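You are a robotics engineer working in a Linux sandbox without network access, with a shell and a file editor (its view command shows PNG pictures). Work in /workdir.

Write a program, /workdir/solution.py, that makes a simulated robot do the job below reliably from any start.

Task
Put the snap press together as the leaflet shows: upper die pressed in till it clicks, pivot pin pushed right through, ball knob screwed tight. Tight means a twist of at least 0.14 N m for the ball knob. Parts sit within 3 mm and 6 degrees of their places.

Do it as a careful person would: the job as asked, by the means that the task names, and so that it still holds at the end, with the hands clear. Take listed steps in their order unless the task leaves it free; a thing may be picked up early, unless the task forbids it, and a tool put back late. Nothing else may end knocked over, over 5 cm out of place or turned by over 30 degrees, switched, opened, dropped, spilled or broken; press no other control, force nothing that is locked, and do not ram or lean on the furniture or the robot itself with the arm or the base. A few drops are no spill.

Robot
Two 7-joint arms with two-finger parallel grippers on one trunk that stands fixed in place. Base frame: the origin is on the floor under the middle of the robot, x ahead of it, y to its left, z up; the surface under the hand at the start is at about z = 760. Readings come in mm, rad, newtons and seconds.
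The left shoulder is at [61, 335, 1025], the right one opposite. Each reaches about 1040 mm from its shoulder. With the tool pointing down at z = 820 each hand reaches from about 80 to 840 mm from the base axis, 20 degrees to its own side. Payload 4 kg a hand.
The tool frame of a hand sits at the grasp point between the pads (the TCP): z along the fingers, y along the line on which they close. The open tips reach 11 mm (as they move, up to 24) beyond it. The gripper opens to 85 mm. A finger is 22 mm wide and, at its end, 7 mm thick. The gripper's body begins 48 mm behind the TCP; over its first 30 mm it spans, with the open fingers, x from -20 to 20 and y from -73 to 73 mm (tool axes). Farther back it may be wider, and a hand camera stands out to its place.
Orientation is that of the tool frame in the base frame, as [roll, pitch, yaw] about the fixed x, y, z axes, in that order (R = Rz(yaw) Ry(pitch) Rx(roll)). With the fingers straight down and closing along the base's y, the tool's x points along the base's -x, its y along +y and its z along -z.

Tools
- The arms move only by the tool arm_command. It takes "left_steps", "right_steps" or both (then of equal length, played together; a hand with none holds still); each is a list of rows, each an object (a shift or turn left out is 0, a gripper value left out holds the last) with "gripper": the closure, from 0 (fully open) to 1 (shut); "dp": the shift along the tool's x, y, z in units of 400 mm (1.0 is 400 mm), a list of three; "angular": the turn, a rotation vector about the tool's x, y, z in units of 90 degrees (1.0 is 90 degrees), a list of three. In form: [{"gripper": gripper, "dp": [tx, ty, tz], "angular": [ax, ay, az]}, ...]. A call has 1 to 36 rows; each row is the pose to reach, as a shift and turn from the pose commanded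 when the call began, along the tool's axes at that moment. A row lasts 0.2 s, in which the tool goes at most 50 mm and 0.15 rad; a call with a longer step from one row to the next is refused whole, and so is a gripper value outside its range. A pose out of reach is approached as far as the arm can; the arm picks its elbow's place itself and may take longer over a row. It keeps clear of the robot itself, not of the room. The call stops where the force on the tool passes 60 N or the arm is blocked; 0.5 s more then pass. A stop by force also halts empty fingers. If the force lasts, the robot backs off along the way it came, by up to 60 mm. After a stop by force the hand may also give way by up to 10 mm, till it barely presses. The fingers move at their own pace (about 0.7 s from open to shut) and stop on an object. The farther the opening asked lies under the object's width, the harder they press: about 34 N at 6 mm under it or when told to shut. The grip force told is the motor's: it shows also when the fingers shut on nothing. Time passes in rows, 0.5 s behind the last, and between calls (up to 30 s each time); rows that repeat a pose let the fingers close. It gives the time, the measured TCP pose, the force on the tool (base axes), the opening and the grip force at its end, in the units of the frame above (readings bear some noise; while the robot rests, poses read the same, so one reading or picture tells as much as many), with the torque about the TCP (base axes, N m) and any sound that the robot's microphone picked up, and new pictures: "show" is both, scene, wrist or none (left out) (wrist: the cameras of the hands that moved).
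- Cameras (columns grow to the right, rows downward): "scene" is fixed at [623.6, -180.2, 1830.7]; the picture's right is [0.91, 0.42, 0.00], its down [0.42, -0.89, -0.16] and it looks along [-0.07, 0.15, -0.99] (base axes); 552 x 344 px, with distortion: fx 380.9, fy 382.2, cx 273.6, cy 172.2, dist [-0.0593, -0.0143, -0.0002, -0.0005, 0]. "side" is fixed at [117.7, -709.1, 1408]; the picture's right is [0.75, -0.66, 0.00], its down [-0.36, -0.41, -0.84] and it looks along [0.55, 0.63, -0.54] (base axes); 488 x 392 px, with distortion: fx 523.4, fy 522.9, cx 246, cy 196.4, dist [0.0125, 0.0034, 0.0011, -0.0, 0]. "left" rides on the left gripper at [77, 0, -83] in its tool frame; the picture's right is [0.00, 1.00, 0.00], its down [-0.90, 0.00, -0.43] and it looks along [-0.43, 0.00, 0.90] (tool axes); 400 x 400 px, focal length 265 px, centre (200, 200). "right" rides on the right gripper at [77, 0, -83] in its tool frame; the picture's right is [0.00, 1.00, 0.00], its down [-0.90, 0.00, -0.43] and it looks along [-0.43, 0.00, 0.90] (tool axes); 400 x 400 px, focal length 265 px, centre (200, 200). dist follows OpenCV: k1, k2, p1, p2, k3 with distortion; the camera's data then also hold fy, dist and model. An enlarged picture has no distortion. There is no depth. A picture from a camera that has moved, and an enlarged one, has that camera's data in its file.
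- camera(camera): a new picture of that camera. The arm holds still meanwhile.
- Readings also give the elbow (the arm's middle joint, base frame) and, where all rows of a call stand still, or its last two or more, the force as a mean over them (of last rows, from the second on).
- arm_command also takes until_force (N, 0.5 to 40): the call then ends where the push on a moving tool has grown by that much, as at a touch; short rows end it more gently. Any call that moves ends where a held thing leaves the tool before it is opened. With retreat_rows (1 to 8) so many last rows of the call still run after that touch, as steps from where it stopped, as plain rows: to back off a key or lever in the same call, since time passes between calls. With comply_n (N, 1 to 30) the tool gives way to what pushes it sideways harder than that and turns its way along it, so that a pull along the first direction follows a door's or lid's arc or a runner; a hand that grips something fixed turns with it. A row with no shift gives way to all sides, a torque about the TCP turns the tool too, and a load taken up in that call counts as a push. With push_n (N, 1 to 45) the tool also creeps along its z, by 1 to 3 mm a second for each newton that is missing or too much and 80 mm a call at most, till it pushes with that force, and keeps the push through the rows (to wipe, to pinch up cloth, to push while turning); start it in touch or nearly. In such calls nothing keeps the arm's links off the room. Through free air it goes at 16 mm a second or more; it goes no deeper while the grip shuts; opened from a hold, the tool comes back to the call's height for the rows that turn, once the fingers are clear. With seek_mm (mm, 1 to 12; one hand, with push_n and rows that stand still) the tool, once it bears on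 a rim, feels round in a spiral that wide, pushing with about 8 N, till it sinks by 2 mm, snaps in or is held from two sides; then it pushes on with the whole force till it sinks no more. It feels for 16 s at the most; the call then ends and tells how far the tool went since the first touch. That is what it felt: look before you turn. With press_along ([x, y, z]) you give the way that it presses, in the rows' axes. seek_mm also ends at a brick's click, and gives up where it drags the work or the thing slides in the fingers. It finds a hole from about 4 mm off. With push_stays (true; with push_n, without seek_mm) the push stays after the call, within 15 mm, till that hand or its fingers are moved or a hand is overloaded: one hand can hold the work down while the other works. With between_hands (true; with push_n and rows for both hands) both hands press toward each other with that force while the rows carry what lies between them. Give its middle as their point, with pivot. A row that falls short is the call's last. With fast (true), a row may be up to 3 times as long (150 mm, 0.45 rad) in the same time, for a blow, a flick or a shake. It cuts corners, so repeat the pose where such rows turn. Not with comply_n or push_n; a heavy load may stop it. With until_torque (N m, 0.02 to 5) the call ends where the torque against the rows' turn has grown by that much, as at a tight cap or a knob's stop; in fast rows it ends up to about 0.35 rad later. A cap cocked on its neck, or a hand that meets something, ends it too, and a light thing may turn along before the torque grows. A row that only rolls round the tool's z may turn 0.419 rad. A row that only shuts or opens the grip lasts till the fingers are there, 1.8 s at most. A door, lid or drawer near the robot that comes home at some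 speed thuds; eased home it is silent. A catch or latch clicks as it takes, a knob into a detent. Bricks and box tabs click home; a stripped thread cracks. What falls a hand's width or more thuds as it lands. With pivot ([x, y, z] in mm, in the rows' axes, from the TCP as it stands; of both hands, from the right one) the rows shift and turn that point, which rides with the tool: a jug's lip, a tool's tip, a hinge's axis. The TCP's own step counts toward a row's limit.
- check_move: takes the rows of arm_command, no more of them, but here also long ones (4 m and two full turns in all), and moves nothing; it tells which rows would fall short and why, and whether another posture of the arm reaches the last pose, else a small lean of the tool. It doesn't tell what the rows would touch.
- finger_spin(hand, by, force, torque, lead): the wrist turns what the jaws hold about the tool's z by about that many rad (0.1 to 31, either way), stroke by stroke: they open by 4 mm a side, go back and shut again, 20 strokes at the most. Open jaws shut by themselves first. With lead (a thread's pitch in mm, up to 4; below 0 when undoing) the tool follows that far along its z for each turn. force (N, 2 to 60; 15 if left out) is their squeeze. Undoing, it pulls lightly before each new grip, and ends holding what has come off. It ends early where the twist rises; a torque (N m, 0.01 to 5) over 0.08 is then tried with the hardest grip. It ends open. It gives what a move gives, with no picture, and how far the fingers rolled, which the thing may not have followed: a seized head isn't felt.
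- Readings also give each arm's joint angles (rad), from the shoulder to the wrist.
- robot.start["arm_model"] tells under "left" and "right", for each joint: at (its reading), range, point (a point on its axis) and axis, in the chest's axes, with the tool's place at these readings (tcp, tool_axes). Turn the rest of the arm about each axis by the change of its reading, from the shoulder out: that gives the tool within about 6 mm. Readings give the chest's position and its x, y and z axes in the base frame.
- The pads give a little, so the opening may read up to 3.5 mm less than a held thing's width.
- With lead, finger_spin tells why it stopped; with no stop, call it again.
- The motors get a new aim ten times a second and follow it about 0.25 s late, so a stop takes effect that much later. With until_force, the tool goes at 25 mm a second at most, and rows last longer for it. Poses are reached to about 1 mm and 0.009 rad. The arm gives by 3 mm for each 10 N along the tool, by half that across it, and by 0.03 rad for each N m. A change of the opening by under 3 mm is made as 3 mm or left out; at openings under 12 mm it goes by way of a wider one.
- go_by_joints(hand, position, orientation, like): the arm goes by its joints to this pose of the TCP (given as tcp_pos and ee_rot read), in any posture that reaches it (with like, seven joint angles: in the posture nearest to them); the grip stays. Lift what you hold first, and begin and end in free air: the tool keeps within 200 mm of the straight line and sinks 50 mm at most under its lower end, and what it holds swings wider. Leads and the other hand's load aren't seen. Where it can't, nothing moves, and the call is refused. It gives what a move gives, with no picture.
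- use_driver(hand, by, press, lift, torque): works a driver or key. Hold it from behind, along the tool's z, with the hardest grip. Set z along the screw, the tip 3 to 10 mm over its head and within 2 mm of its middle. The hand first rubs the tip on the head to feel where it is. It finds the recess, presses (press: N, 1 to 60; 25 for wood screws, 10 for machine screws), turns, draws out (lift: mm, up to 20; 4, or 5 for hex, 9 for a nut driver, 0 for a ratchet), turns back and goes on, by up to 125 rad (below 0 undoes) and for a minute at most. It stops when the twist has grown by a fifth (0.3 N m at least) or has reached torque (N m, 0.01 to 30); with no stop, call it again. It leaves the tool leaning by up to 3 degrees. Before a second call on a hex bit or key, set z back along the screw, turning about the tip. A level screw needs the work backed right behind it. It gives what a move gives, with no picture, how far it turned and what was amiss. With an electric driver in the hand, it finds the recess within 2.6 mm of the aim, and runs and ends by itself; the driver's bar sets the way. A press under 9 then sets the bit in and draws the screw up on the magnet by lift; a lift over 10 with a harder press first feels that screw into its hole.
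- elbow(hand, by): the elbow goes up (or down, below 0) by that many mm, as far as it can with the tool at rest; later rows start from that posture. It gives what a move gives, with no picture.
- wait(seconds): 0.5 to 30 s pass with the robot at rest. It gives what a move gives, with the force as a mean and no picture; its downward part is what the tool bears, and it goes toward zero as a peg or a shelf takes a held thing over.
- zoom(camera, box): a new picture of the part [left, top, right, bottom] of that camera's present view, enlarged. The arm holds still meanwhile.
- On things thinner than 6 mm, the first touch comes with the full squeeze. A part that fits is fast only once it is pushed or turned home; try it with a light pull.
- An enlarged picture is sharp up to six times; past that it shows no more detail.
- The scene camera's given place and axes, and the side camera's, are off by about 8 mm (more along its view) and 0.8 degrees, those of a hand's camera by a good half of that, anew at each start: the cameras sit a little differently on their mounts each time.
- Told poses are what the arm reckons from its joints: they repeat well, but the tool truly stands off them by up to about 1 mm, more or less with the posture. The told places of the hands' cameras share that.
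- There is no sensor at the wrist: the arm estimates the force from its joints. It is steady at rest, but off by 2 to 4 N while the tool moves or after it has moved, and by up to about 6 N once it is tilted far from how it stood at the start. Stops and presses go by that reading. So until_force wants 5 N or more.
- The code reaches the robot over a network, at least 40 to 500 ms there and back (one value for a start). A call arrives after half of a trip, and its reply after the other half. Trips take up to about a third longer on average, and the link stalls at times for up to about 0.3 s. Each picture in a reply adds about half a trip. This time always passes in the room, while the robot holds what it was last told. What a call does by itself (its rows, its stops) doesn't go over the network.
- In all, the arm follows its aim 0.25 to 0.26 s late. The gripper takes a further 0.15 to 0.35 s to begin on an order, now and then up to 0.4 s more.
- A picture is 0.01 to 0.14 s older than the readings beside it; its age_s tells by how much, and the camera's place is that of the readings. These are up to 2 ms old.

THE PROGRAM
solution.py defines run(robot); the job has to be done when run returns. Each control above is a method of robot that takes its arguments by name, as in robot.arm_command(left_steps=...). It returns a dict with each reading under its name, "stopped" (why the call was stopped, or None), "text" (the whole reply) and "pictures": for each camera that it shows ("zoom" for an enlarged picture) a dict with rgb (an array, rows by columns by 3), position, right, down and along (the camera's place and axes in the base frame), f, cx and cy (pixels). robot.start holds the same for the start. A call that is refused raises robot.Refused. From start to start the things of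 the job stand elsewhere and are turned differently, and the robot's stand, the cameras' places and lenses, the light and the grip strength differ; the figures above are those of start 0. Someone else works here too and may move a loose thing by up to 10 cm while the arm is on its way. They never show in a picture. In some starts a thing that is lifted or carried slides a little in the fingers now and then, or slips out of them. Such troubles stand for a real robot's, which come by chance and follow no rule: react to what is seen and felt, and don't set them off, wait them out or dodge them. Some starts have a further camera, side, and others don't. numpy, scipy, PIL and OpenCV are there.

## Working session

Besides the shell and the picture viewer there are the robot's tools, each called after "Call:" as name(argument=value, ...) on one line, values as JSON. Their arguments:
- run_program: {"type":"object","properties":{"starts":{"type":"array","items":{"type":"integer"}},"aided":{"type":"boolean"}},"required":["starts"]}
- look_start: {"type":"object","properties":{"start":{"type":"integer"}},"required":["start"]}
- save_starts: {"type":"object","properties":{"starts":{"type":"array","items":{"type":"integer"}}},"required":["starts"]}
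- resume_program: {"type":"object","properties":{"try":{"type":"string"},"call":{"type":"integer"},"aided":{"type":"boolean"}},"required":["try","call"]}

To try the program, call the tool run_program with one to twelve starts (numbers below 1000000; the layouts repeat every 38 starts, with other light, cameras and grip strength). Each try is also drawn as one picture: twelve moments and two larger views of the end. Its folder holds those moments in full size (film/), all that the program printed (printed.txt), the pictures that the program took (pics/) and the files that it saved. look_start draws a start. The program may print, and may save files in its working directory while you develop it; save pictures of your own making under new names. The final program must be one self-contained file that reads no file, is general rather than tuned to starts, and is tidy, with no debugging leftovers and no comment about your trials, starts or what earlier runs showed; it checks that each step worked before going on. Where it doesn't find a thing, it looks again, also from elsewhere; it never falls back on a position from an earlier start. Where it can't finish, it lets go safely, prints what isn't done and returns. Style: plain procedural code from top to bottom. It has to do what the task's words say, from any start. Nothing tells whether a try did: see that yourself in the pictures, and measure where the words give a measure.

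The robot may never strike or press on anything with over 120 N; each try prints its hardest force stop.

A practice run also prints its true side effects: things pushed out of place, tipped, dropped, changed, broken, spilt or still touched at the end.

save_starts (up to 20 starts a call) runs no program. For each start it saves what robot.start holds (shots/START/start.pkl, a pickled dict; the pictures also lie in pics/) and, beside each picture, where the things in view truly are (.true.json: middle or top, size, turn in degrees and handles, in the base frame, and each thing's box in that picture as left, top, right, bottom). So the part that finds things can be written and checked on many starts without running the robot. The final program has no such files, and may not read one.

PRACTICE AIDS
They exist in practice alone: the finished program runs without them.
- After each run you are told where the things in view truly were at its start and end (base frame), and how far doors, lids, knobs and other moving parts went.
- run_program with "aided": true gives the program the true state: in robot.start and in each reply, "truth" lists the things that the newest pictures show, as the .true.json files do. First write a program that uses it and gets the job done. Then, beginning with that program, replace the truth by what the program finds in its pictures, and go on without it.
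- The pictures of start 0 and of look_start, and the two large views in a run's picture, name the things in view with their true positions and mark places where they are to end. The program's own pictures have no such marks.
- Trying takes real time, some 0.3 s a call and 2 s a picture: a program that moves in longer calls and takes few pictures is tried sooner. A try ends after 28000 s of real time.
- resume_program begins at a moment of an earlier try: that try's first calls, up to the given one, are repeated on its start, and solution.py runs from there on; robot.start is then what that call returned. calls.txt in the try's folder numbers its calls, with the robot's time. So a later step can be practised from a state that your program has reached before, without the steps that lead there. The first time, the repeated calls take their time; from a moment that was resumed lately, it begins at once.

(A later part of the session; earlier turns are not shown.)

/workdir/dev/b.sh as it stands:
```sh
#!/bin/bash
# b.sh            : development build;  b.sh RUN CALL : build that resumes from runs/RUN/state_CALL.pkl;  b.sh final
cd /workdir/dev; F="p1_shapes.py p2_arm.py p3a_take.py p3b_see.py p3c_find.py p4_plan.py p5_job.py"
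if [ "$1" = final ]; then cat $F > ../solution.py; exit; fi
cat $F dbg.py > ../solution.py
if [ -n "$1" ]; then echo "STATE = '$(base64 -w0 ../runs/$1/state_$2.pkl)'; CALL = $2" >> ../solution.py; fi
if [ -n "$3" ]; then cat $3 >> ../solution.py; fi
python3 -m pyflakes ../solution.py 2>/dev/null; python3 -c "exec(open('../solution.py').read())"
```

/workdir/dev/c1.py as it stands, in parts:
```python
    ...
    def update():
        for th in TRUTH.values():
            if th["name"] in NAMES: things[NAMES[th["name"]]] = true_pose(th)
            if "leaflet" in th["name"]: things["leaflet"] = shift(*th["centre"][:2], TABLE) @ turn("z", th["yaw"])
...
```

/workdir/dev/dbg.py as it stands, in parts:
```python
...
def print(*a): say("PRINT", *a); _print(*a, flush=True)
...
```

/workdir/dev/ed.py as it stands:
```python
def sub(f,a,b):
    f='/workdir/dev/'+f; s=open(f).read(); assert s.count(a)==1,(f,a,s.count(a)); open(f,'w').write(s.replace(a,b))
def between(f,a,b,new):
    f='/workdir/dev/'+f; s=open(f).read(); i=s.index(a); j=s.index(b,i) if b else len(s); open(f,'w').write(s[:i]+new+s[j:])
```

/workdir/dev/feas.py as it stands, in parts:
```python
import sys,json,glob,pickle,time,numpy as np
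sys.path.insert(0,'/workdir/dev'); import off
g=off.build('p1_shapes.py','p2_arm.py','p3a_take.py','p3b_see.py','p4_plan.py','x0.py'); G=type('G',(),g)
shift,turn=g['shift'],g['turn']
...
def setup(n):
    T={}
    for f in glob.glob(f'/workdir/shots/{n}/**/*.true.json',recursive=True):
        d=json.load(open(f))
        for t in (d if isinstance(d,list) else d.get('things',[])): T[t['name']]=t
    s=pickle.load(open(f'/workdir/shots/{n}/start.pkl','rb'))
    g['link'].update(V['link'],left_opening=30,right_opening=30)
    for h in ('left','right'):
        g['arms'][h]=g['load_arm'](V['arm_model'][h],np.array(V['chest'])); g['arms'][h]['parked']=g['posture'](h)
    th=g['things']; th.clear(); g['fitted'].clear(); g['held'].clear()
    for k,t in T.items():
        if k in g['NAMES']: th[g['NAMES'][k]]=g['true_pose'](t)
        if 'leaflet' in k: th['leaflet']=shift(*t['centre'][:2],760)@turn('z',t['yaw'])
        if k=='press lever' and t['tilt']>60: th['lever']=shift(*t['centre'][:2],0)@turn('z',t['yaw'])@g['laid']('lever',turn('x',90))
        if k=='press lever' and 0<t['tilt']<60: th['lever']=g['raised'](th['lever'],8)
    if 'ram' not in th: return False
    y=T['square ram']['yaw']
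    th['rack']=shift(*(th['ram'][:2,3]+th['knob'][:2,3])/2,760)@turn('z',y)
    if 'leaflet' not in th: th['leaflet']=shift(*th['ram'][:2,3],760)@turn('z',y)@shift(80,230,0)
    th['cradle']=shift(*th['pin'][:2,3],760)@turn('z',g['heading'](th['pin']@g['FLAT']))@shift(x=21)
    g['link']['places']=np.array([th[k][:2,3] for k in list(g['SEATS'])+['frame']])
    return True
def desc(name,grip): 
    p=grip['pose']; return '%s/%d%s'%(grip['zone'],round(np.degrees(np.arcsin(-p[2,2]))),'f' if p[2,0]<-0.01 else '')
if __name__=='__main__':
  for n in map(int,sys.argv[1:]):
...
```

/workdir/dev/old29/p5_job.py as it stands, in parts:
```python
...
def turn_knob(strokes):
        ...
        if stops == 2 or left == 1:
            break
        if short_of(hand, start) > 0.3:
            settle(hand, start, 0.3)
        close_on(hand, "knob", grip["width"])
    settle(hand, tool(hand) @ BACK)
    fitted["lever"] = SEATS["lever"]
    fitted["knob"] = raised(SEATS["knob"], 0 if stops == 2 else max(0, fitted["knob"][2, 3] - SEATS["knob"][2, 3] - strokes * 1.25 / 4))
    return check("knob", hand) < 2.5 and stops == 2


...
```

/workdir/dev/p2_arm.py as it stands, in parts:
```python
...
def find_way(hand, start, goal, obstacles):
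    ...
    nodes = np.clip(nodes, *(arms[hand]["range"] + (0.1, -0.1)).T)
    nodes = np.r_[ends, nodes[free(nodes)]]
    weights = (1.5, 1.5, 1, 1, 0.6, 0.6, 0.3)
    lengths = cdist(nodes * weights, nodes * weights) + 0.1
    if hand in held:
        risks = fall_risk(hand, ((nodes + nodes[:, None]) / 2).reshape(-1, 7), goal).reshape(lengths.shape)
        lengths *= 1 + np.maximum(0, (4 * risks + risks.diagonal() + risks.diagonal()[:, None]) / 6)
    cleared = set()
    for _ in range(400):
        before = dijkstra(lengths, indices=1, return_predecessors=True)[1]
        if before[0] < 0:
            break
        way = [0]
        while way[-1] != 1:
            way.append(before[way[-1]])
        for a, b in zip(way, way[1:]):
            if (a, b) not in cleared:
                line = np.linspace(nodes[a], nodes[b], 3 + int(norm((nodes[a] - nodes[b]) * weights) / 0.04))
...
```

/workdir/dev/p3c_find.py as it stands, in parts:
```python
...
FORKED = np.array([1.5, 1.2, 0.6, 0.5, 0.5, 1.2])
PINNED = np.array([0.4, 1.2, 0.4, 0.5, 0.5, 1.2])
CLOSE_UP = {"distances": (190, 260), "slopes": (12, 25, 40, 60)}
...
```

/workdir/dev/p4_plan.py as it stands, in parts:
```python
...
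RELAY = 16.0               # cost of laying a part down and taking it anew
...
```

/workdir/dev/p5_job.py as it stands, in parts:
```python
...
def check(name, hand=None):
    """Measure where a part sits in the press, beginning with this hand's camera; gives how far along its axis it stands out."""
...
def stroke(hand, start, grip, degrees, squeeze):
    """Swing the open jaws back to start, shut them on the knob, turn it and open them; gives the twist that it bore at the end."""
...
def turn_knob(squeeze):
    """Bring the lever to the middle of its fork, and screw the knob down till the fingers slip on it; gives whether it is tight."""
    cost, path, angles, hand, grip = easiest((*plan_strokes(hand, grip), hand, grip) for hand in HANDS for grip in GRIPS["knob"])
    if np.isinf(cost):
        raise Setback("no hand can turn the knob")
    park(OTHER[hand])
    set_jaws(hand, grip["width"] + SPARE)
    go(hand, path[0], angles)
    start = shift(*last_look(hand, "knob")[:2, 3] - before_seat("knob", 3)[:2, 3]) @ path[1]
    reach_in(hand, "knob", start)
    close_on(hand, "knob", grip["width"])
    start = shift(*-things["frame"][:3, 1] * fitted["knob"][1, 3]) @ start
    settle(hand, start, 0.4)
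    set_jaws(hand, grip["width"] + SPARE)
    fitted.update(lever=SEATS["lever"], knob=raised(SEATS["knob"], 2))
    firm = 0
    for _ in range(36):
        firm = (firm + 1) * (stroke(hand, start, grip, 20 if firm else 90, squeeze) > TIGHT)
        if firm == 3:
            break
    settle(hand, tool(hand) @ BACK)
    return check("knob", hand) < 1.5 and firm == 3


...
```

```bash
cd /workdir/dev; python3 - <<'E'
import sys; sys.path.insert(0,'/workdir/dev')
from ed import *
sub('feas.py',"        if 'leaflet' in k:","        if k=='lever rest': th['rest']=shift(*t['centre'][:2],760)@turn('z',t['yaw'])\n        if 'leaflet' in k:")
sub('feas.py',"th[k][:2,3] for k in list(g['SEATS'])+['frame']","g['middle_of'](k,th[k])[:2] for k in th if k!='leaflet'")
between('feas.py',"if __name__",None,'''def way(h,a,b):
    t=time.time(); w=g['find_way'](h,a,b,g['scene']())
    if w is None: return '[NOWAY]'
    stops=[s for x,y in zip(w,w[1:]) for s in g['short_swings'](h,x,y)]
    P=g['forward'](g['arms'][h],stops)[0]@g['held'][h][1]
    return '[%d/%d h%d %.0fs]'%(len(w)-1,len(stops),np.median(P[:,2,3])-760,time.time()-t)
if __name__=='__main__':
  inv=np.linalg.inv
  for n in map(int,sys.argv[1:]):
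    if not setup(n): continue
    out=[]; t0=time.time()
    for name in g['SEATS']:
        on=g['onward_costs'](name); relay=min(c.min() for c in on.values())+g['RELAY']; d=name[:3]+':'; g['held'].clear()
        for _ in range(6):
            if not g['held']:
                plans=g['plan_fetch'](name,g['things'][name],on,relay)
                if not plans: d+='NONE(seat %s)'%[round(float(on[h].min()),1) for h in on]; break
                c,h,grip,path,q=plans[0]; pose=inv(g['things'].pop(name))@path[2]; d+='%s %s %.1f'%(h[0],desc(name,grip),c)
                g['held'][h]=(name,inv(pose),grip['width']); g['link'][h+'_opening']=grip['width']; q=g['exact_postures'](h,path[-1],q[None])[0]
            c,path,q2=g['plan_seat'](h,name,g['present_grip'](h))
            m=g['plan_meeting'](h,on,min(c,relay))
            if m:
                d+=way(h,q,m[1]); z=g['middle_of'](name,m[0]@g['held'][h][1])[2]-760
                g['held'].clear(); h=g['OTHER'][h]; grip,pose,q=m[2:]; d+=' >%s %s z%d'%(h[0],desc(name,grip),z); g['held'][h]=(name,inv(pose),grip['width']); g['link'][h+'_opening']=grip['width']
                q=g['exact_postures'](h,m[0]@inv(inv(m[0])@m[0])@np.eye(4) if 0 else g['forward'](g['arms'][h],q)[0][0]@shift(z=55),q[None])[0]
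            elif c<relay: d+=way(h,q,q2)+' seat %.1f'%c; break
            else:
                c,path,q2=g['plan_rest'](h,on); g['things'][name]=path[1]@g['held'][h][1]; g['held'].clear(); relay+=3*g['RELAY']; d+=' RELAY%s %.0f '%(path[1][:2,3].round(),c)
        else: d+=' FAIL'
        out.append(d); g['held'].clear(); g['link'].update(left_opening=30,right_opening=30)
        g['things'].pop(name,None); g['fitted'][name]=g['SEATS'][name]
    c,p,q,h=min(((*g['plan_strokes'](h,k),h) for h in ('left','right') for k in g['GRIPS']['knob']),key=lambda x:x[0]); p=p[1]; out.append('scr:%s %d %.1f'%(h[0],round(np.degrees(np.arcsin(-p[2,2]))),c))
    spot=g['before_seat']('pin',5)@shift(z=12); out.append('poke %s'%[round(float(g['plan_touch'](h,[spot],g['robot_balls'](h))[0]),1) for h in ('left','right')])
    print(n,' | '.join(out),'%.0fs'%(time.time()-t0),flush=True)
''')
E
export OMP_NUM_THREADS=1; (timeout 560 python3 feas.py 0 1 2 3 4 5 6 7 8 9 > /tmp/f1.txt 2>&1 &); timeout 560 python3 feas.py 10 12 13 14 15 16 17 18 19 > /tmp/f2.txt 2>&1; sleep 15; cat /tmp/f1.txt /tmp/f2.txt
```

```text
0 low:r body/28 0.8[4/19 h172 1s] seat 0.8 | spr:r top/90 0.3[4/12 h219 0s] seat 0.2 | ram:r head/60f 1.1[3/9 h158 0s] seat 0.3 | upp:l stem/90 7.5[1/3 h41 0s] >r body/8 z68[4/13 h141 1s] seat 1.5 | lev:r -95/70f 0.7[3/12 h274 0s] seat 0.2 | pin:r head/0 2.6[3/18 h164 2s] seat 1.6 | kno:r 75/75 0.4[1/8 h213 0s] seat 0.1 | scr:r 75 0.5 | poke [0.1, inf] 11s
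1 low:r body/28 2.5[4/11 h104 0s] seat 0.8 | spr:l top/90 0.1[2/6 h157 0s] seat 0.1 | ram:l head/75f 0.4[1/7 h184 0s] seat 0.3 | upp:l stem/90 7.1[2/4 h57 0s] >r body/8 z106[6/11 h85 1s] seat 1.0 | lev:l -95/70 0.5[2/9 h197 0s] seat 0.1 | pin:l head/30f 2.0[3/16 h97 0s] seat 1.0 | kno:l 90/90 0.1[2/5 h214 0s] seat 0.1 | scr:l 90 0.3 | poke [0.1, 0.1] 9s
2 low:l body/20 3.2[4/13 h78 0s] seat 0.9 | spr:r top/70 0.5[3/14 h93 0s] seat 0.1 | ram:l head/75 0.4[2/8 h158 0s] seat 0.3 | upp:l stem/90 8.0[1/5 h51 0s] >r body/8 z79[4/23 h231 1s] seat 1.9 | lev:l -95/70f 0.5[3/13 h180 0s] seat 0.1 | pin:l head/0 2.6[5/15 h114 0s] seat 1.4 | kno:l 60/60 0.8[2/9 h147 0s] seat 0.1 | scr:r 75 0.5 | poke [0.3, inf] 8s
3 low:l body/60 17.1[3/24 h96 0s] >r shank/0f z67[2/6 h100 0s] >l body/36 z120[2/4 h59 0s] seat 0.8 | spr:l top/90 0.2[3/7 h214 0s] seat 0.1 | ram:l head/75f 0.4[1/8 h181 0s] seat 0.3 | upp:l stem/90 17.6 RELAY[ 560. -143.] 8 r stem/90 7.6[2/4 h71 0s] >l body/8 z82[5/9 h78 0s] seat 1.5 | lev:r -95/70f 0.5[2/11 h293 0s] seat 0.1 | pin:l head/30 2.0[2/6 h142 0s] seat 1.0 | kno:l 75/75 0.4[1/4 h234 0s] seat 0.1 | scr:l 75 0.5 | poke [0.1, 0.1] 13s
4 low:r body/20 2.7[1/4 h52 0s] seat 0.9 | spr:l top/70 0.5[1/8 h141 0s] seat 0.1 | ram:l head/60 1.1[1/7 h168 0s] seat 0.3 | upp:l stem/90 17.3 RELAY[591.  57.] 7 r stem/90 7.3[3/8 h69 0s] >l body/8 z73[3/9 h88 1s] seat 1.3 | lev:l -55/0 8.6[3/13 h103 0s] >r -95/90 z105[3/28 h291 0s] seat 2.5 | pin:l head/30 2.0[1/4 h195 0s] seat 1.0 | kno:l 75/75 0.4[2/6 h218 0s] seat 0.1 | scr:r 75 0.5 | poke [0.1, 0.1] 13s
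5 low:l body/20 3.5[6/9 h62 1s] seat 0.9 | spr:l top/70 0.5[3/8 h164 0s] seat 0.1 | ram:l head/60 1.1[1/7 h170 0s] seat 0.3 | upp:r stem/80 7.6[4/17 h93 0s] >l body/8 z82[5/8 h83 1s] seat 0.9 | lev:r -55/0 3.1[4/15 h136 0s] seat 1.0 | pin:l head/30f 2.0[3/9 h260 1s] seat 1.0 | kno:r 60/60 0.8[3/11 h186 0s] seat 0.1 | scr:r 60 0.9 | poke [0.1, 0.3] 9s
6 low:r body/20 3.0[5/22 h106 1s] seat 0.9 | spr:r top/90 0.1[1/4 h168 0s] seat 0.1 | ram:r head/60 1.1[2/9 h141 0s] seat 0.3 | upp:r stem/90 7.6[3/9 h56 0s] >l body/8 z54[3/8 h81 0s] seat 1.5 | lev:r -95/90 0.6[2/5 h204 0s] seat 0.5 | pin:l head/30 2.0[4/10 h196 1s] seat 1.0 | kno:r 75/75 0.4[1/8 h213 0s] seat 0.1 | scr:r 75 0.5 | poke [0.1, 0.1] 9s
7 low:r body/20 2.9[1/4 h49 0s] seat 0.9 | spr:r top/90 0.1[2/5 h150 0s] seat 0.1 | ram:l head/75 0.7[1/8 h177 0s] seat 0.7 | upp:l stem/90 8.8[3/11 h55 0s] >r body/8 z61[3/8 h77 1s] seat 2.7 | lev:l -95/70 0.5[1/8 h209 0s] seat 0.1 | pin:l head/30f 2.0[1/4 h186 0s] seat 1.0 | kno:l 75/75 0.4[1/8 h219 0s] seat 0.1 | scr:l 75 0.5 | poke [0.1, 0.1] 9s
8 low:r body/20 2.8[1/4 h56 0s] seat 0.9 | spr:l top/70 0.5[2/6 h115 0s] seat 0.1 | ram:l head/75 0.4[1/7 h186 0s] seat 0.3 | upp:r stem/80 9.6[2/6 h44 0s] >l body/8 z81[3/5 h72 0s] seat 1.9 | lev:r -95/70 0.6[5/24 h100 0s] seat 0.1 | pin:r head/30 2.0[2/8 h259 0s] seat 1.0 | kno:l 75/75f 0.4[3/15 h165 0s] seat 0.1 | scr:l 75 0.5 | poke [0.1, 0.1] 8s
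9 low:l body/20 2.8[NOWAY] seat 0.9 | spr:l top/70 0.5[1/8 h146 0s] seat 0.1 | ram:l head/60 1.1[1/5 h196 0s] seat 0.3 | upp:l stem/90 8.2[1/3 h47 0s] >r body/15f z72[5/27 h166 1s] seat 2.6 | lev:r -95/50 0.9[2/8 h223 0s] seat 0.1 | pin:l head/30f 2.0[NOWAY] seat 1.0 | kno:l 60/60 0.8[2/8 h180 0s] seat 0.1 | scr:l 45 1.8 | poke [0.1, 0.3] 9s
10 low:l body/20 3.7[NOWAY] seat 0.9 | spr:l top/70 0.5[3/13 h82 0s] seat 0.1 | ram:l head/60 1.1[4/14 h73 0s] seat 0.3 | upp:l stem/90 8.0[2/7 h76 0s] >r body/8 z118[3/7 h86 0s] seat 2.0 | lev:l -95/50 2.2[2/10 h210 0s] seat 0.1 | pin:l head/30 15.4[4/19 h124 1s] >r shaft/0f z68[5/30 h102 1s] >l head/0f z89[4/11 h122 0s] seat 1.4 | kno:l 60/60 0.8[2/11 h278 0s] seat 0.1 | scr:r 75 0.5 | poke [1.2, inf] 11s
12 low:r body/20 2.7[NOWAY] seat 0.9 | spr:l top/70 0.5[2/5 h151 0s] seat 0.1 | ram:r head/75 0.5[1/5 h168 0s] seat 0.4 | upp:l stem/80f 8.4[1/5 h56 0s] >r body/8 z65[NOWAY] seat 1.9 | lev:r -95/70 0.5[1/8 h207 0s] seat 0.1 | pin:r head/30 2.1[2/8 h128 0s] seat 1.0 | kno:r 75/75 0.4[2/10 h167 0s] seat 0.1 | scr:l 75 0.5 | poke [inf, 0.1] 10s
13 low:l body/20 3.1[4/7 h50 0s] seat 0.9 | spr:l top/70 0.5[2/6 h107 0s] seat 0.1 | ram:l head/60 1.1[1/8 h173 0s] seat 0.3 | upp:r stem/80 8.1[3/6 h37 0s] >l body/8 z46[3/7 h78 1s] seat 1.6 | lev:l -55/0 8.7[3/9 h92 0s] >r -95/70 z130[2/17 h300 0s] seat 2.6 | pin:r head/30 2.1[2/7 h133 0s] seat 1.0 | kno:l 75/75 0.4[2/6 h216 0s] seat 0.1 | scr:r 60 0.8 | poke [0.1, 0.1] 8s
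14 low:r body/20 3.2[NOWAY] seat 0.9 | spr:r top/90 0.1[2/5 h141 0s] seat 0.1 | ram:l head/75 0.8[2/10 h121 0s] seat 0.8 | upp:l stem/90 8.5[3/13 h103 1s] >r body/8 z88[3/6 h93 0s] seat 2.4 | lev:r -95/50f 2.3[4/14 h128 2s] seat 0.2 | pin:r head/0 2.5[3/17 h113 0s] seat 1.4 | kno:r 75/75f 0.5[3/10 h155 0s] seat 0.1 | scr:r 90 0.3 | poke [inf, 0.1] 12s
15 low:r body/20 2.8[2/4 h52 0s] seat 0.9 | spr:r top/70 0.5[2/5 h147 0s] seat 0.1 | ram:l head/75 0.4[2/6 h122 0s] seat 0.3 | upp:r stem/90 8.2[3/6 h39 0s] >l body/15 z64[3/6 h64 0s] seat 1.9 | lev:r -95/90 7.3[2/10 h65 0s] >l -55/0 z67[3/13 h135 1s] seat 1.1 | pin:r head/30 2.0[3/12 h99 1s] seat 1.0 | kno:l 75/75 0.5[3/6 h216 0s] seat 0.1 | scr:l 90 0.5 | poke [0.1, 0.1] 10s
16 low:l body/20 3.6[5/10 h53 0s] seat 0.9 | spr:l top/70 0.5[2/5 h151 0s] seat 0.1 | ram:l head/60 1.1[2/9 h137 0s] seat 0.3 | upp:l stem/90 7.6[2/11 h74 0s] >r body/8 z71[3/9 h79 0s] seat 1.6 | lev:r -95/70 0.5[1/8 h190 0s] seat 0.1 | pin:r head/0 2.4[3/11 h260 0s] seat 1.4 | kno:l 60/60f 0.8[2/12 h285 0s] seat 0.1 | scr:r 75 0.5 | poke [inf, 1.6] 8s
17 low:l body/28 0.8[NOWAY] seat 0.8 | spr:r top/90 0.3[2/6 h118 0s] seat 0.2 | ram:l head/60 1.1[1/8 h173 0s] seat 0.3 | upp:r stem/80 7.5[2/4 h74 0s] >l body/8 z85[1/3 h67 0s] seat 1.1 | lev:r -95/70 0.5[2/10 h190 0s] seat 0.1 | pin:r head/30 2.1[2/16 h180 0s] seat 1.0 | kno:l 60/60 0.8[2/9 h183 0s] seat 0.1 | scr:r 90 0.3 | poke [inf, 0.1] 9s
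18 low:r body/20 2.8[3/27 h123 0s] seat 0.9 | spr:l top/90 0.2[2/7 h136 0s] seat 0.1 | ram:l head/75 0.4[1/8 h177 0s] seat 0.3 | upp:r stem/90 7.8[3/14 h67 0s] >l body/8 z107[3/10 h100 0s] seat 1.5 | lev:l -55/0 8.7[4/16 h75 1s] >r -95/70 z170[2/9 h291 0s] seat 2.2 | pin:l head/30 2.0[2/6 h130 0s] seat 1.0 | kno:r 75/75 0.4[2/6 h220 0s] seat 0.1 | scr:l 90 0.4 | poke [0.1, 0.1] 11s
19 low:r body/28 0.8[5/30 h149 0s] seat 0.8 | spr:r top/90 0.1[3/9 h244 0s] seat 0.1 | ram:l head/75f 0.4[1/8 h179 0s] seat 0.3 | upp:r stem/80 9.0[2/7 h67 0s] >l body/8 z68[4/13 h83 1s] seat 2.6 | lev:l -95/70 0.5[3/10 h189 1s] seat 0.1 | pin:l head/0 2.5[2/9 h223 0s] seat 1.4 | kno:l 90/90 0.1[2/10 h164 0s] seat 0.1 | scr:l 90 0.3 | poke [0.1, 0.1] 11s
```

```bash
cd /workdir/dev; python3 - <<'E'
import sys; sys.path.insert(0,'/workdir/dev')
from ed import *
sub('p2_arm.py','''    for _ in range(400):
        before''','''    for _ in range(1500):
        before''')
E
export OMP_NUM_THREADS=1; (timeout 560 python3 feas.py 9 10 12 9 10 12 9 10 12 > /tmp/f1.txt 2>&1 &); timeout 560 python3 feas.py 14 17 14 17 14 17 0 1 2 > /tmp/f2.txt 2>&1; sleep 10; cat /tmp/f1.txt /tmp/f2.txt | grep -o "NOWAY\| [2-9]s\]\| [0-9][0-9]s\]" | sort | uniq -c; grep NOWAY /tmp/f1.txt /tmp/f2.txt | cut -c1-300
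```

```text
      9  2s]
      5  3s]
```

```bash
cd /workdir/dev; ./b.sh 026_start47 643
```

```text
(no output)
```

Call:
resume_program(try="026_start47", call=643, aided=true)

```text
start 47: the program ran to its end; ended at 2101 s after 450 calls; force stops 0; side effects: none; picture: runs/033_start47/film.png
truly, at the start (base frame, mm): snap press frame middle [655.0, 28.0, 872.0], turned 176.0 degrees; lower die middle [759.0, 187.0, 786.0], turned -102.0 degrees; return spring middle [647.0, 308.0, 776.0], turned 154.0 degrees; square ram middle [769.0, 231.0, 812.0], turned -102.0 degrees; press lever middle [503.0, -161.0, 785.0], turned -93.0 degrees; pivot pin middle [735.0, -211.0, 778.0], turned -126.0 degrees; upper die middle [567.0, 195.0, 772.0], turned -139.0 degrees; ball knob middle [750.0, 143.0, 804.0], turned -102.0 degrees; lever rest middle [502.0, -178.0, 768.0], turned -93.0 degrees
truly, at the end (base frame, mm): snap press frame middle [654.0, 27.0, 872.0], turned 175.0 degrees; lower die middle [684.0, 24.0, 801.0], turned -164.0 degrees; return spring middle [685.0, 24.0, 928.0], turned 86.0 degrees; square ram middle [684.0, 24.0, 910.0], turned -96.0 degrees; press lever middle [685.0, 24.0, 974.0], turned 174.0 degrees; pivot pin middle [599.0, 35.0, 968.0], turned 174.0 degrees; ball knob middle [783.0, 14.0, 997.0], turned -53.0 degrees; interfacing sheet middle [662.0, -663.0, 760.0], its own corners [[808.0, -889.0, 760.0], [905.0, -562.0, 760.0], [522.0, -445.0, 760.0], [425.0, -772.0, 761.0]], 100% lying open
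tightening: the knob isn't tight
tightening: the knob isn't tight
The press is put together.
```

```bash
cd /workdir/runs/033_start47; grep -v "twist -\?0.0" log.txt | cut -c1-210 | head -120
```

```text
[644 0s] ===== finish
[649 9s]  v01_m_pin moved [ 0.46 -0.05  0.29] [ 1.1 -0.4  0. ] sup [1.   0.96] [0.92 0.91] frame moved [0.2 0.2] lever d[-0.03 -0.4   0.16] tilt[ 0.1 -1.1] yaw -0.5 [0.92 0.81]
[649 9s]  check pin 1.08 d[-0.06 -1.01  1.08] tilt[-0.2 -1.5] yaw -0.1 truth [600.0, 36.0, 968.0] y175.0 t91
[655 18s]  last_look left knob [0.36 0.25 0.13]
[659 22s]  ease l went 31.2 short 0.76 F [-1.2   2.72  3.7 ]
[675 72s]  stroke 90/4.5 twist 0.17 
[679 95s]  stroke 90/4.5 twist -0.11 
[683 116s]  stroke 90/4.5 twist 0.14 
[691 161s]  stroke 90/4.5 twist -0.17 
[693 172s]  stroke 90/4.5 twist 0.17 
[705 244s]  stroke 90/4.5 twist 0.10 
[707 257s]  stroke 90/4.5 twist 0.15 
[709 271s]  stroke 90/4.5 twist 0.13 
[715 310s]  stroke 90/4.5 twist 0.46 
[717 319s]  stroke 20/4.5 twist 0.26 
[719 325s]  stroke 20/4.5 twist 0.54 
[726 335s]  v02_m_knob moved [-0.46  0.03 -1.52] [-0.4 -0.2 -0. ] sup [1.   0.96] [1. 0.] frame moved [-0.5 -0.2] lever d[ 0.52  0.05 -0.16] tilt[-0.4 -0.2] yaw -0.0 [1.   0.96]
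[726 335s]  check knob 2.06 d[-0.36  0.24  2.06] tilt[0.3 0.6] yaw -0.0 truth [784.0, 17.0, 997.0] y-52.0 t0
[733 346s]  v03_m_pin moved [ 0.29  0.   -1.31] [ 0.4 -0.3  0. ] sup [0.96 0.98] [0.92 0.73] frame moved [0.3 0.4] lever d[ 0.52  0.05 -0.16] tilt[-0.4 -0.2] yaw -0.0 [0.81 0.88]
[733 346s]  check pin 0.09 d[-0.1  -0.96  0.09] tilt[-0.5 -1.9] yaw -0.1 truth [600.0, 35.0, 968.0] y176.0 t91
[741 357s]  last_look left knob [0.46 0.46 0.55]
[743 360s]  ease l went 31.7 short 0.43 F [0.63 2.35 2.3 ]
[757 388s]  stroke 90/6.0 twist 0.53 
[759 397s]  stroke 20/6.0 twist 0.53 
[761 404s]  stroke 20/6.0 twist 0.54 
[768 414s]  v04_m_knob moved [-0.42  1.12 -1.67] [-0.8  0.2 -0. ] sup [1.   0.98] [1. 0.] frame moved [-0.6 -0.4] lever d[ 0.6   0.1  -0.17] tilt[-0.5 -0.2] yaw -0.4 [0.99 0.96]
[768 414s]  check knob 2.28 d[-0.29  0.18  2.28] tilt[0.8 1.1] yaw 0.4 truth [784.0, 16.0, 997.0] y-52.0 t0
[776 425s]  v05_m_pin moved [ 0.2  -0.04 -0.17] [ 0.  -0.5  0. ] sup [0.98 0.98] [0.91 0.73] frame moved [0.3 0.2] lever d[ 0.6   0.1  -0.17] tilt[-0.5 -0.2] yaw -0.4 [0.81 0.89]
[776 425s]  check pin 0.11 d[-0.26 -0.96  0.11] tilt[-1.  -1.9] yaw -0.1 truth [600.0, 35.0, 968.0] y175.0 t91
[782 434s]  last_look left knob [ 0.45 -0.43  0.86]
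[788 438s]  ease l went 30.5 short 0.97 F [0.29 2.93 2.3 ]
[799 464s]  stroke 90/9.0 twist 0.69 
[801 474s]  stroke 20/9.0 twist 0.57 
[803 480s]  stroke 20/9.0 twist 0.89 
[811 491s]  v06_m_knob moved [-0.13  2.28 -1.61] [-1.   0.2 -0. ] sup [1. 1.] [1. 0.] frame moved [-0.4 -0.1] lever d[ 0.38 -0.39 -0.18] tilt[-0.7 -0.3] yaw -0.8 [0.99 0.94]
[811 491s]  check knob 2.80 d[-0.    0.09  2.8 ] tilt[0.9 1.3] yaw 0.9 truth [784.0, 15.0, 997.0] y-53.0 t0
[819 503s]  v07_m_pin moved [ 1.04 -0.1  -0.36] [-0.  -0.2  0. ] sup [1.   0.98] [0.92 0.7 ] frame moved [0.6 0.5] lever d[ 0.38 -0.39 -0.18] tilt[-0.7 -0.3] yaw -0.8 [0.82 0.91]
[819 503s]  check pin 0.12 d[ 0.2  -1.    0.12] tilt[-1.1 -1.9] yaw -0.1 truth [600.0, 35.0, 968.0] y175.0 t91
[819 503s] PRINT tightening: the knob isn't tight
[819 503s] ===== recover
[837 528s]  v08_m_knob moved [-0.38 -1.15  0.06] [-0.1 -0.1  0.1] sup [0.98 1.  ] [0. 0.] frame moved [0. 0.] lever d[-0.09 -0.86  0.01] tilt[-0.1 -0.8] yaw -0.8 [0.99 0.88]
[837 528s]  check knob 0.70 d[-0.04 -0.29  0.7 ] tilt[0.2 1.9] yaw 0.9 truth [784.0, 15.0, 997.0] y-53.0 t0
[837 528s] ===== finish
[841 535s]  v09_m_pin moved [0.28 0.09 0.48] [-0.2  0.   0. ] sup [0.98 0.98] [0.73 0.89] frame moved [ 0.2 -0.3] lever d[-0.09 -0.86  0.01] tilt[-0.1 -0.8] yaw -0.8 [0.92 0.75]
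[841 535s]  check pin 0.15 d[ 0.28 -0.91  0.15] tilt[-1.  -1.7] yaw -0.0 truth [600.0, 35.0, 968.0] y175.0 t91
[848 547s]  last_look left knob [ 0.32 -0.59  0.74]
[850 550s]  ease l went 31.9 short 0.31 F [-0.44  0.57  2.3 ]
[859 571s]  stroke 90/4.5 twist 0.46 
[861 580s]  stroke 20/4.5 twist 0.43 
[863 586s]  stroke 20/4.5 twist 0.42 
[871 597s]  v10_m_knob moved [-0.38  1.19 -1.8 ] [-0.7  0.1  0. ] sup [1.   0.97] [1. 0.] frame moved [-0.6 -0.4] lever d[ 0.55 -0.1  -0.14] tilt[-0.4 -0.3] yaw -0.5 [1.   0.98]
[871 597s]  check knob 1.64 d[-0.28  0.16  1.64] tilt[0.5 0.9] yaw 0.5 truth [784.0, 15.0, 997.0] y-52.0 t0
[879 609s]  v11_m_pin moved [-0.11 -0.04  0.2 ] [-0.  -0.3 -0. ] sup [0.92 1.  ] [0.9  0.71] frame moved [0.5 0.1] lever d[ 0.55 -0.1  -0.14] tilt[-0.4 -0.3] yaw -0.5 [0.83 0.91]
[879 609s]  check pin 0.51 d[-0.37 -0.96  0.51] tilt[-1.3 -1.7] yaw -0.0 truth [600.0, 36.0, 968.0] y174.0 t91
[885 617s]  last_look left knob [ 0.55 -0.1   0.83]
[888 620s]  ease l went 31.3 short 0.73 F [-0.95  0.63  3.6 ]
[898 639s]  stroke 90/6.0 twist 0.46 
[900 647s]  stroke 20/6.0 twist 0.52 
[902 654s]  stroke 20/6.0 twist 0.50 
[910 664s]  v12_m_knob moved [-0.28  0.96 -1.57] [-0.6  0.  -0. ] sup [1.   0.98] [0.95 0.  ] frame moved [-0.4 -0.2] lever d[ 0.44 -0.34 -0.15] tilt[-0.5 -0.2] yaw -0.4 [0.99 0.96]
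[910 664s]  check knob 2.10 d[-0.18  0.3   2.1 ] tilt[0.5 0.8] yaw 0.4 truth [784.0, 16.0, 997.0] y-52.0 t0
[917 675s]  v13_m_pin moved [ 0.46  0.07 -0.09] [-0.6 -0.3 -0. ] sup [0.91 1.  ] [0.91 0.73] frame moved [0.5 0.3] lever d[ 0.44 -0.34 -0.15] tilt[-0.5 -0.2] yaw -0.4 [0.78 0.91]
[917 675s]  check pin 0.72 d[-0.36 -0.9   0.72] tilt[-1.5 -1. ] yaw -0.1 truth [600.0, 36.0, 968.0] y174.0 t91
[924 684s]  last_look left knob [ 0.46 -0.29  0.86]
[926 686s]  ease l went 30.6 short 0.95 F [-0.28  1.08  3.6 ]
[934 704s]  stroke 90/9.0 twist 0.42 
[936 712s]  stroke 20/9.0 twist 0.52 
[938 720s]  stroke 20/9.0 twist 0.84 
[946 730s]  v14_m_knob moved [-0.05  1.46 -1.75] [-0.7  0.3 -0. ] sup [1.   0.99] [0.95 0.  ] frame moved [-0.1 -0. ] lever d[ 0.09 -0.63 -0.18] tilt[-0.7 -0.3] yaw -0.6 [0.99 0.95]
[946 730s]  check knob 2.64 d[0.07 0.24 2.64] tilt[1. 1.] yaw 0.6 truth [783.0, 15.0, 997.0] y-53.0 t0
[954 742s]  v15_m_pin moved [ 0.5  -0.06 -0.47] [ 0.3 -0.2  0. ] sup [0.96 1.  ] [0.91 0.71] frame moved [0.5 0.9] lever d[ 0.09 -0.63 -0.18] tilt[-0.7 -0.3] yaw -0.6 [0.83 0.94]
[954 742s]  check pin 0.39 d[-0.25 -0.91  0.39] tilt[-1.2 -1.3] yaw -0.0 truth [600.0, 35.0, 968.0] y174.0 t91
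[954 742s] PRINT tightening: the knob isn't tight
[954 742s] ===== recover
[968 761s]  v16_m_knob moved [-0.02 -2.25  0.22] [-0.  -0.3  0. ] sup [0.99 0.99] [0. 0.] frame moved [0. 0.] lever d[-0.01 -0.56  0.02] tilt[-0.1 -0.8] yaw 0.0 [0.98 0.88]
[968 761s]  check knob 0.72 d[ 0.02 -0.08  0.72] tilt[0.2 1.5] yaw 0.1 truth [783.0, 15.0, 997.0] y-53.0 t0
[968 761s] ===== finish
[972 768s]  v17_m_pin moved [0.57 0.   0.08] [-0.1  0.1  0. ] sup [1.   0.94] [0.72 0.91] frame moved [ 0.6 -0.1] lever d[-0.01 -0.56  0.02] tilt[-0.1 -0.8] yaw 0.0 [0.94 0.85]
[972 768s]  check pin 0.43 d[-0.27 -0.89  0.43] tilt[-1.1 -1.2] yaw 0.0 truth [600.0, 35.0, 968.0] y174.0 t91
[978 778s]  last_look left knob [ 0.47 -0.12  0.63]
[982 781s]  ease l went 31.2 short 1.20 F [-1.39  0.98  2.  ]
[996 807s]  stroke 90/4.5 twist 0.37 
[998 813s]  stroke 20/4.5 twist 0.39 
[1000 818s]  stroke 20/4.5 twist 0.38 
[1007 826s]  v18_m_knob moved [-0.43  1.61 -1.52] [-0.9 -0.2 -0.1] sup [1.   0.98] [1. 0.] frame moved [-0.3 -0.2] lever d[ 0.29 -0.61 -0.12] tilt[-0.4 -0.3] yaw -0.7 [1.   0.97]
[1007 826s]  check knob 1.84 d[-0.33  0.05  1.84] tilt[0.2 1.2] yaw 0.7 truth [783.0, 12.0, 997.0] y-53.0 t0
[1014 836s]  v19_m_pin moved [-0.26 -0.03  0.72] [ 0.3 -0.1 -0. ] sup [1.   0.98] [0.89 0.81] frame moved [-0.1 -0.5] lever d[ 0.29 -0.61 -0.12] tilt[-0.4 -0.3] yaw -0.7 [0.27 0.57]
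[1014 836s]  check pin 0.44 d[-0.39 -0.96  0.44] tilt[-1.1 -1.5] yaw -0.0 truth [600.0, 35.0, 968.0] y174.0 t91
[1020 843s]  last_look left knob [-0.02 -0.43  0.47]
[1026 846s]  ease l went 30.3 short 0.90 F [0.36 0.44 3.7 ]
[1033 860s]  stroke 90/6.0 twist 0.52 
[1035 867s]  stroke 20/6.0 twist 0.65 
[1037 872s]  stroke 20/6.0 twist 0.41 
[1044 880s]  v20_m_knob moved [-0.03  1.78 -1.65] [-0.9  0.2  0. ] sup [1.   0.95] [1. 0.] frame moved [-0.  -0.3] lever d[ 0.01  0.11 -0.18] tilt[-0.5 -0.3] yaw -0.6 [0.99 0.97]
[1044 880s]  check knob 2.28 d[0.08 0.18 2.28] tilt[0.8 1.2] yaw 0.6 truth [783.0, 12.0, 997.0] y-53.0 t0
[1051 888s]  v21_m_pin moved [ 0.35 -0.01 -0.55] [ 0.1  0.1 -0. ] sup [0.97 1.  ] [0.89 0.85] frame moved [0.1 0.5] lever d[ 0.01  0.11 -0.18] tilt[-0.5 -0.3] yaw -0.6 [0.89 0.8 ]
[1051 888s]  check pin 0.23 d[-0.1  -0.97  0.23] tilt[-0.9 -1.7] yaw -0.0 truth [599.0, 35.0, 968.0] y174.0 t91
[1057 894s]  last_look left knob [0.01 0.64 0.62]
[1060 896s]  ease l went 31.2 short 0.96 F [-0.83  1.43  2.3 ]
[1072 914s]  stroke 90/9.0 twist 0.40 
[1074 921s]  stroke 20/9.0 twist 0.57 
[1076 926s]  stroke 20/9.0 twist 0.89 
[1083 935s]  v22_m_knob moved [-0.04 -0.06 -1.97] [-0.5  0.2  0. ] sup [1.   0.99] [1. 0.] frame moved [-0.  -0.1] lever d[ 0.05 -0.93 -0.09] tilt[-0.4 -0.3] yaw -0.3 [0.99 0.98]
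[1083 935s]  check knob 1.41 d[0.02 0.05 1.41] tilt[0.6 0.8] yaw 0.3 truth [783.0, 14.0, 997.0] y-53.0 t0
[1090 946s]  v23_m_pin moved [ 0.16  0.2  -0.42] [-0.5  0.3 -0. ] sup [0.96 0.98] [0.91 0.75] frame moved [0.2 0.5] lever d[ 0.05 -0.93 -0.09] tilt[-0.4 -0.3] yaw -0.3 [0.85 0.93]
[1090 946s]  check pin 0.35 d[-0.06 -0.83  0.35] tilt[-0.6 -1.2] yaw -0.0 truth [599.0, 35.0, 968.0] y174.0 t91
[1093 949s] PRINT The press is put together.
```

```bash
cd /workdir/dev; python3 - <<'E'
import sys; sys.path.insert(0,'/workdir/dev')
from ed import *
sub('p3c_find.py','PINNED = np.array([0.4, 1.2, 0.4, 0.5, 0.5, 1.2])','PINNED = np.array([0.4, 1.2, 0.2, 0.5, 0.06, 1.2])')
sub('p5_job.py','check("knob", hand) < 1.5','check("knob", hand) < 2.5')
E
./b.sh; free -m | head -2
```

```text
               total        used        free      shared  buff/cache   available
Mem:            3984         368        3517          13         327        3616
```

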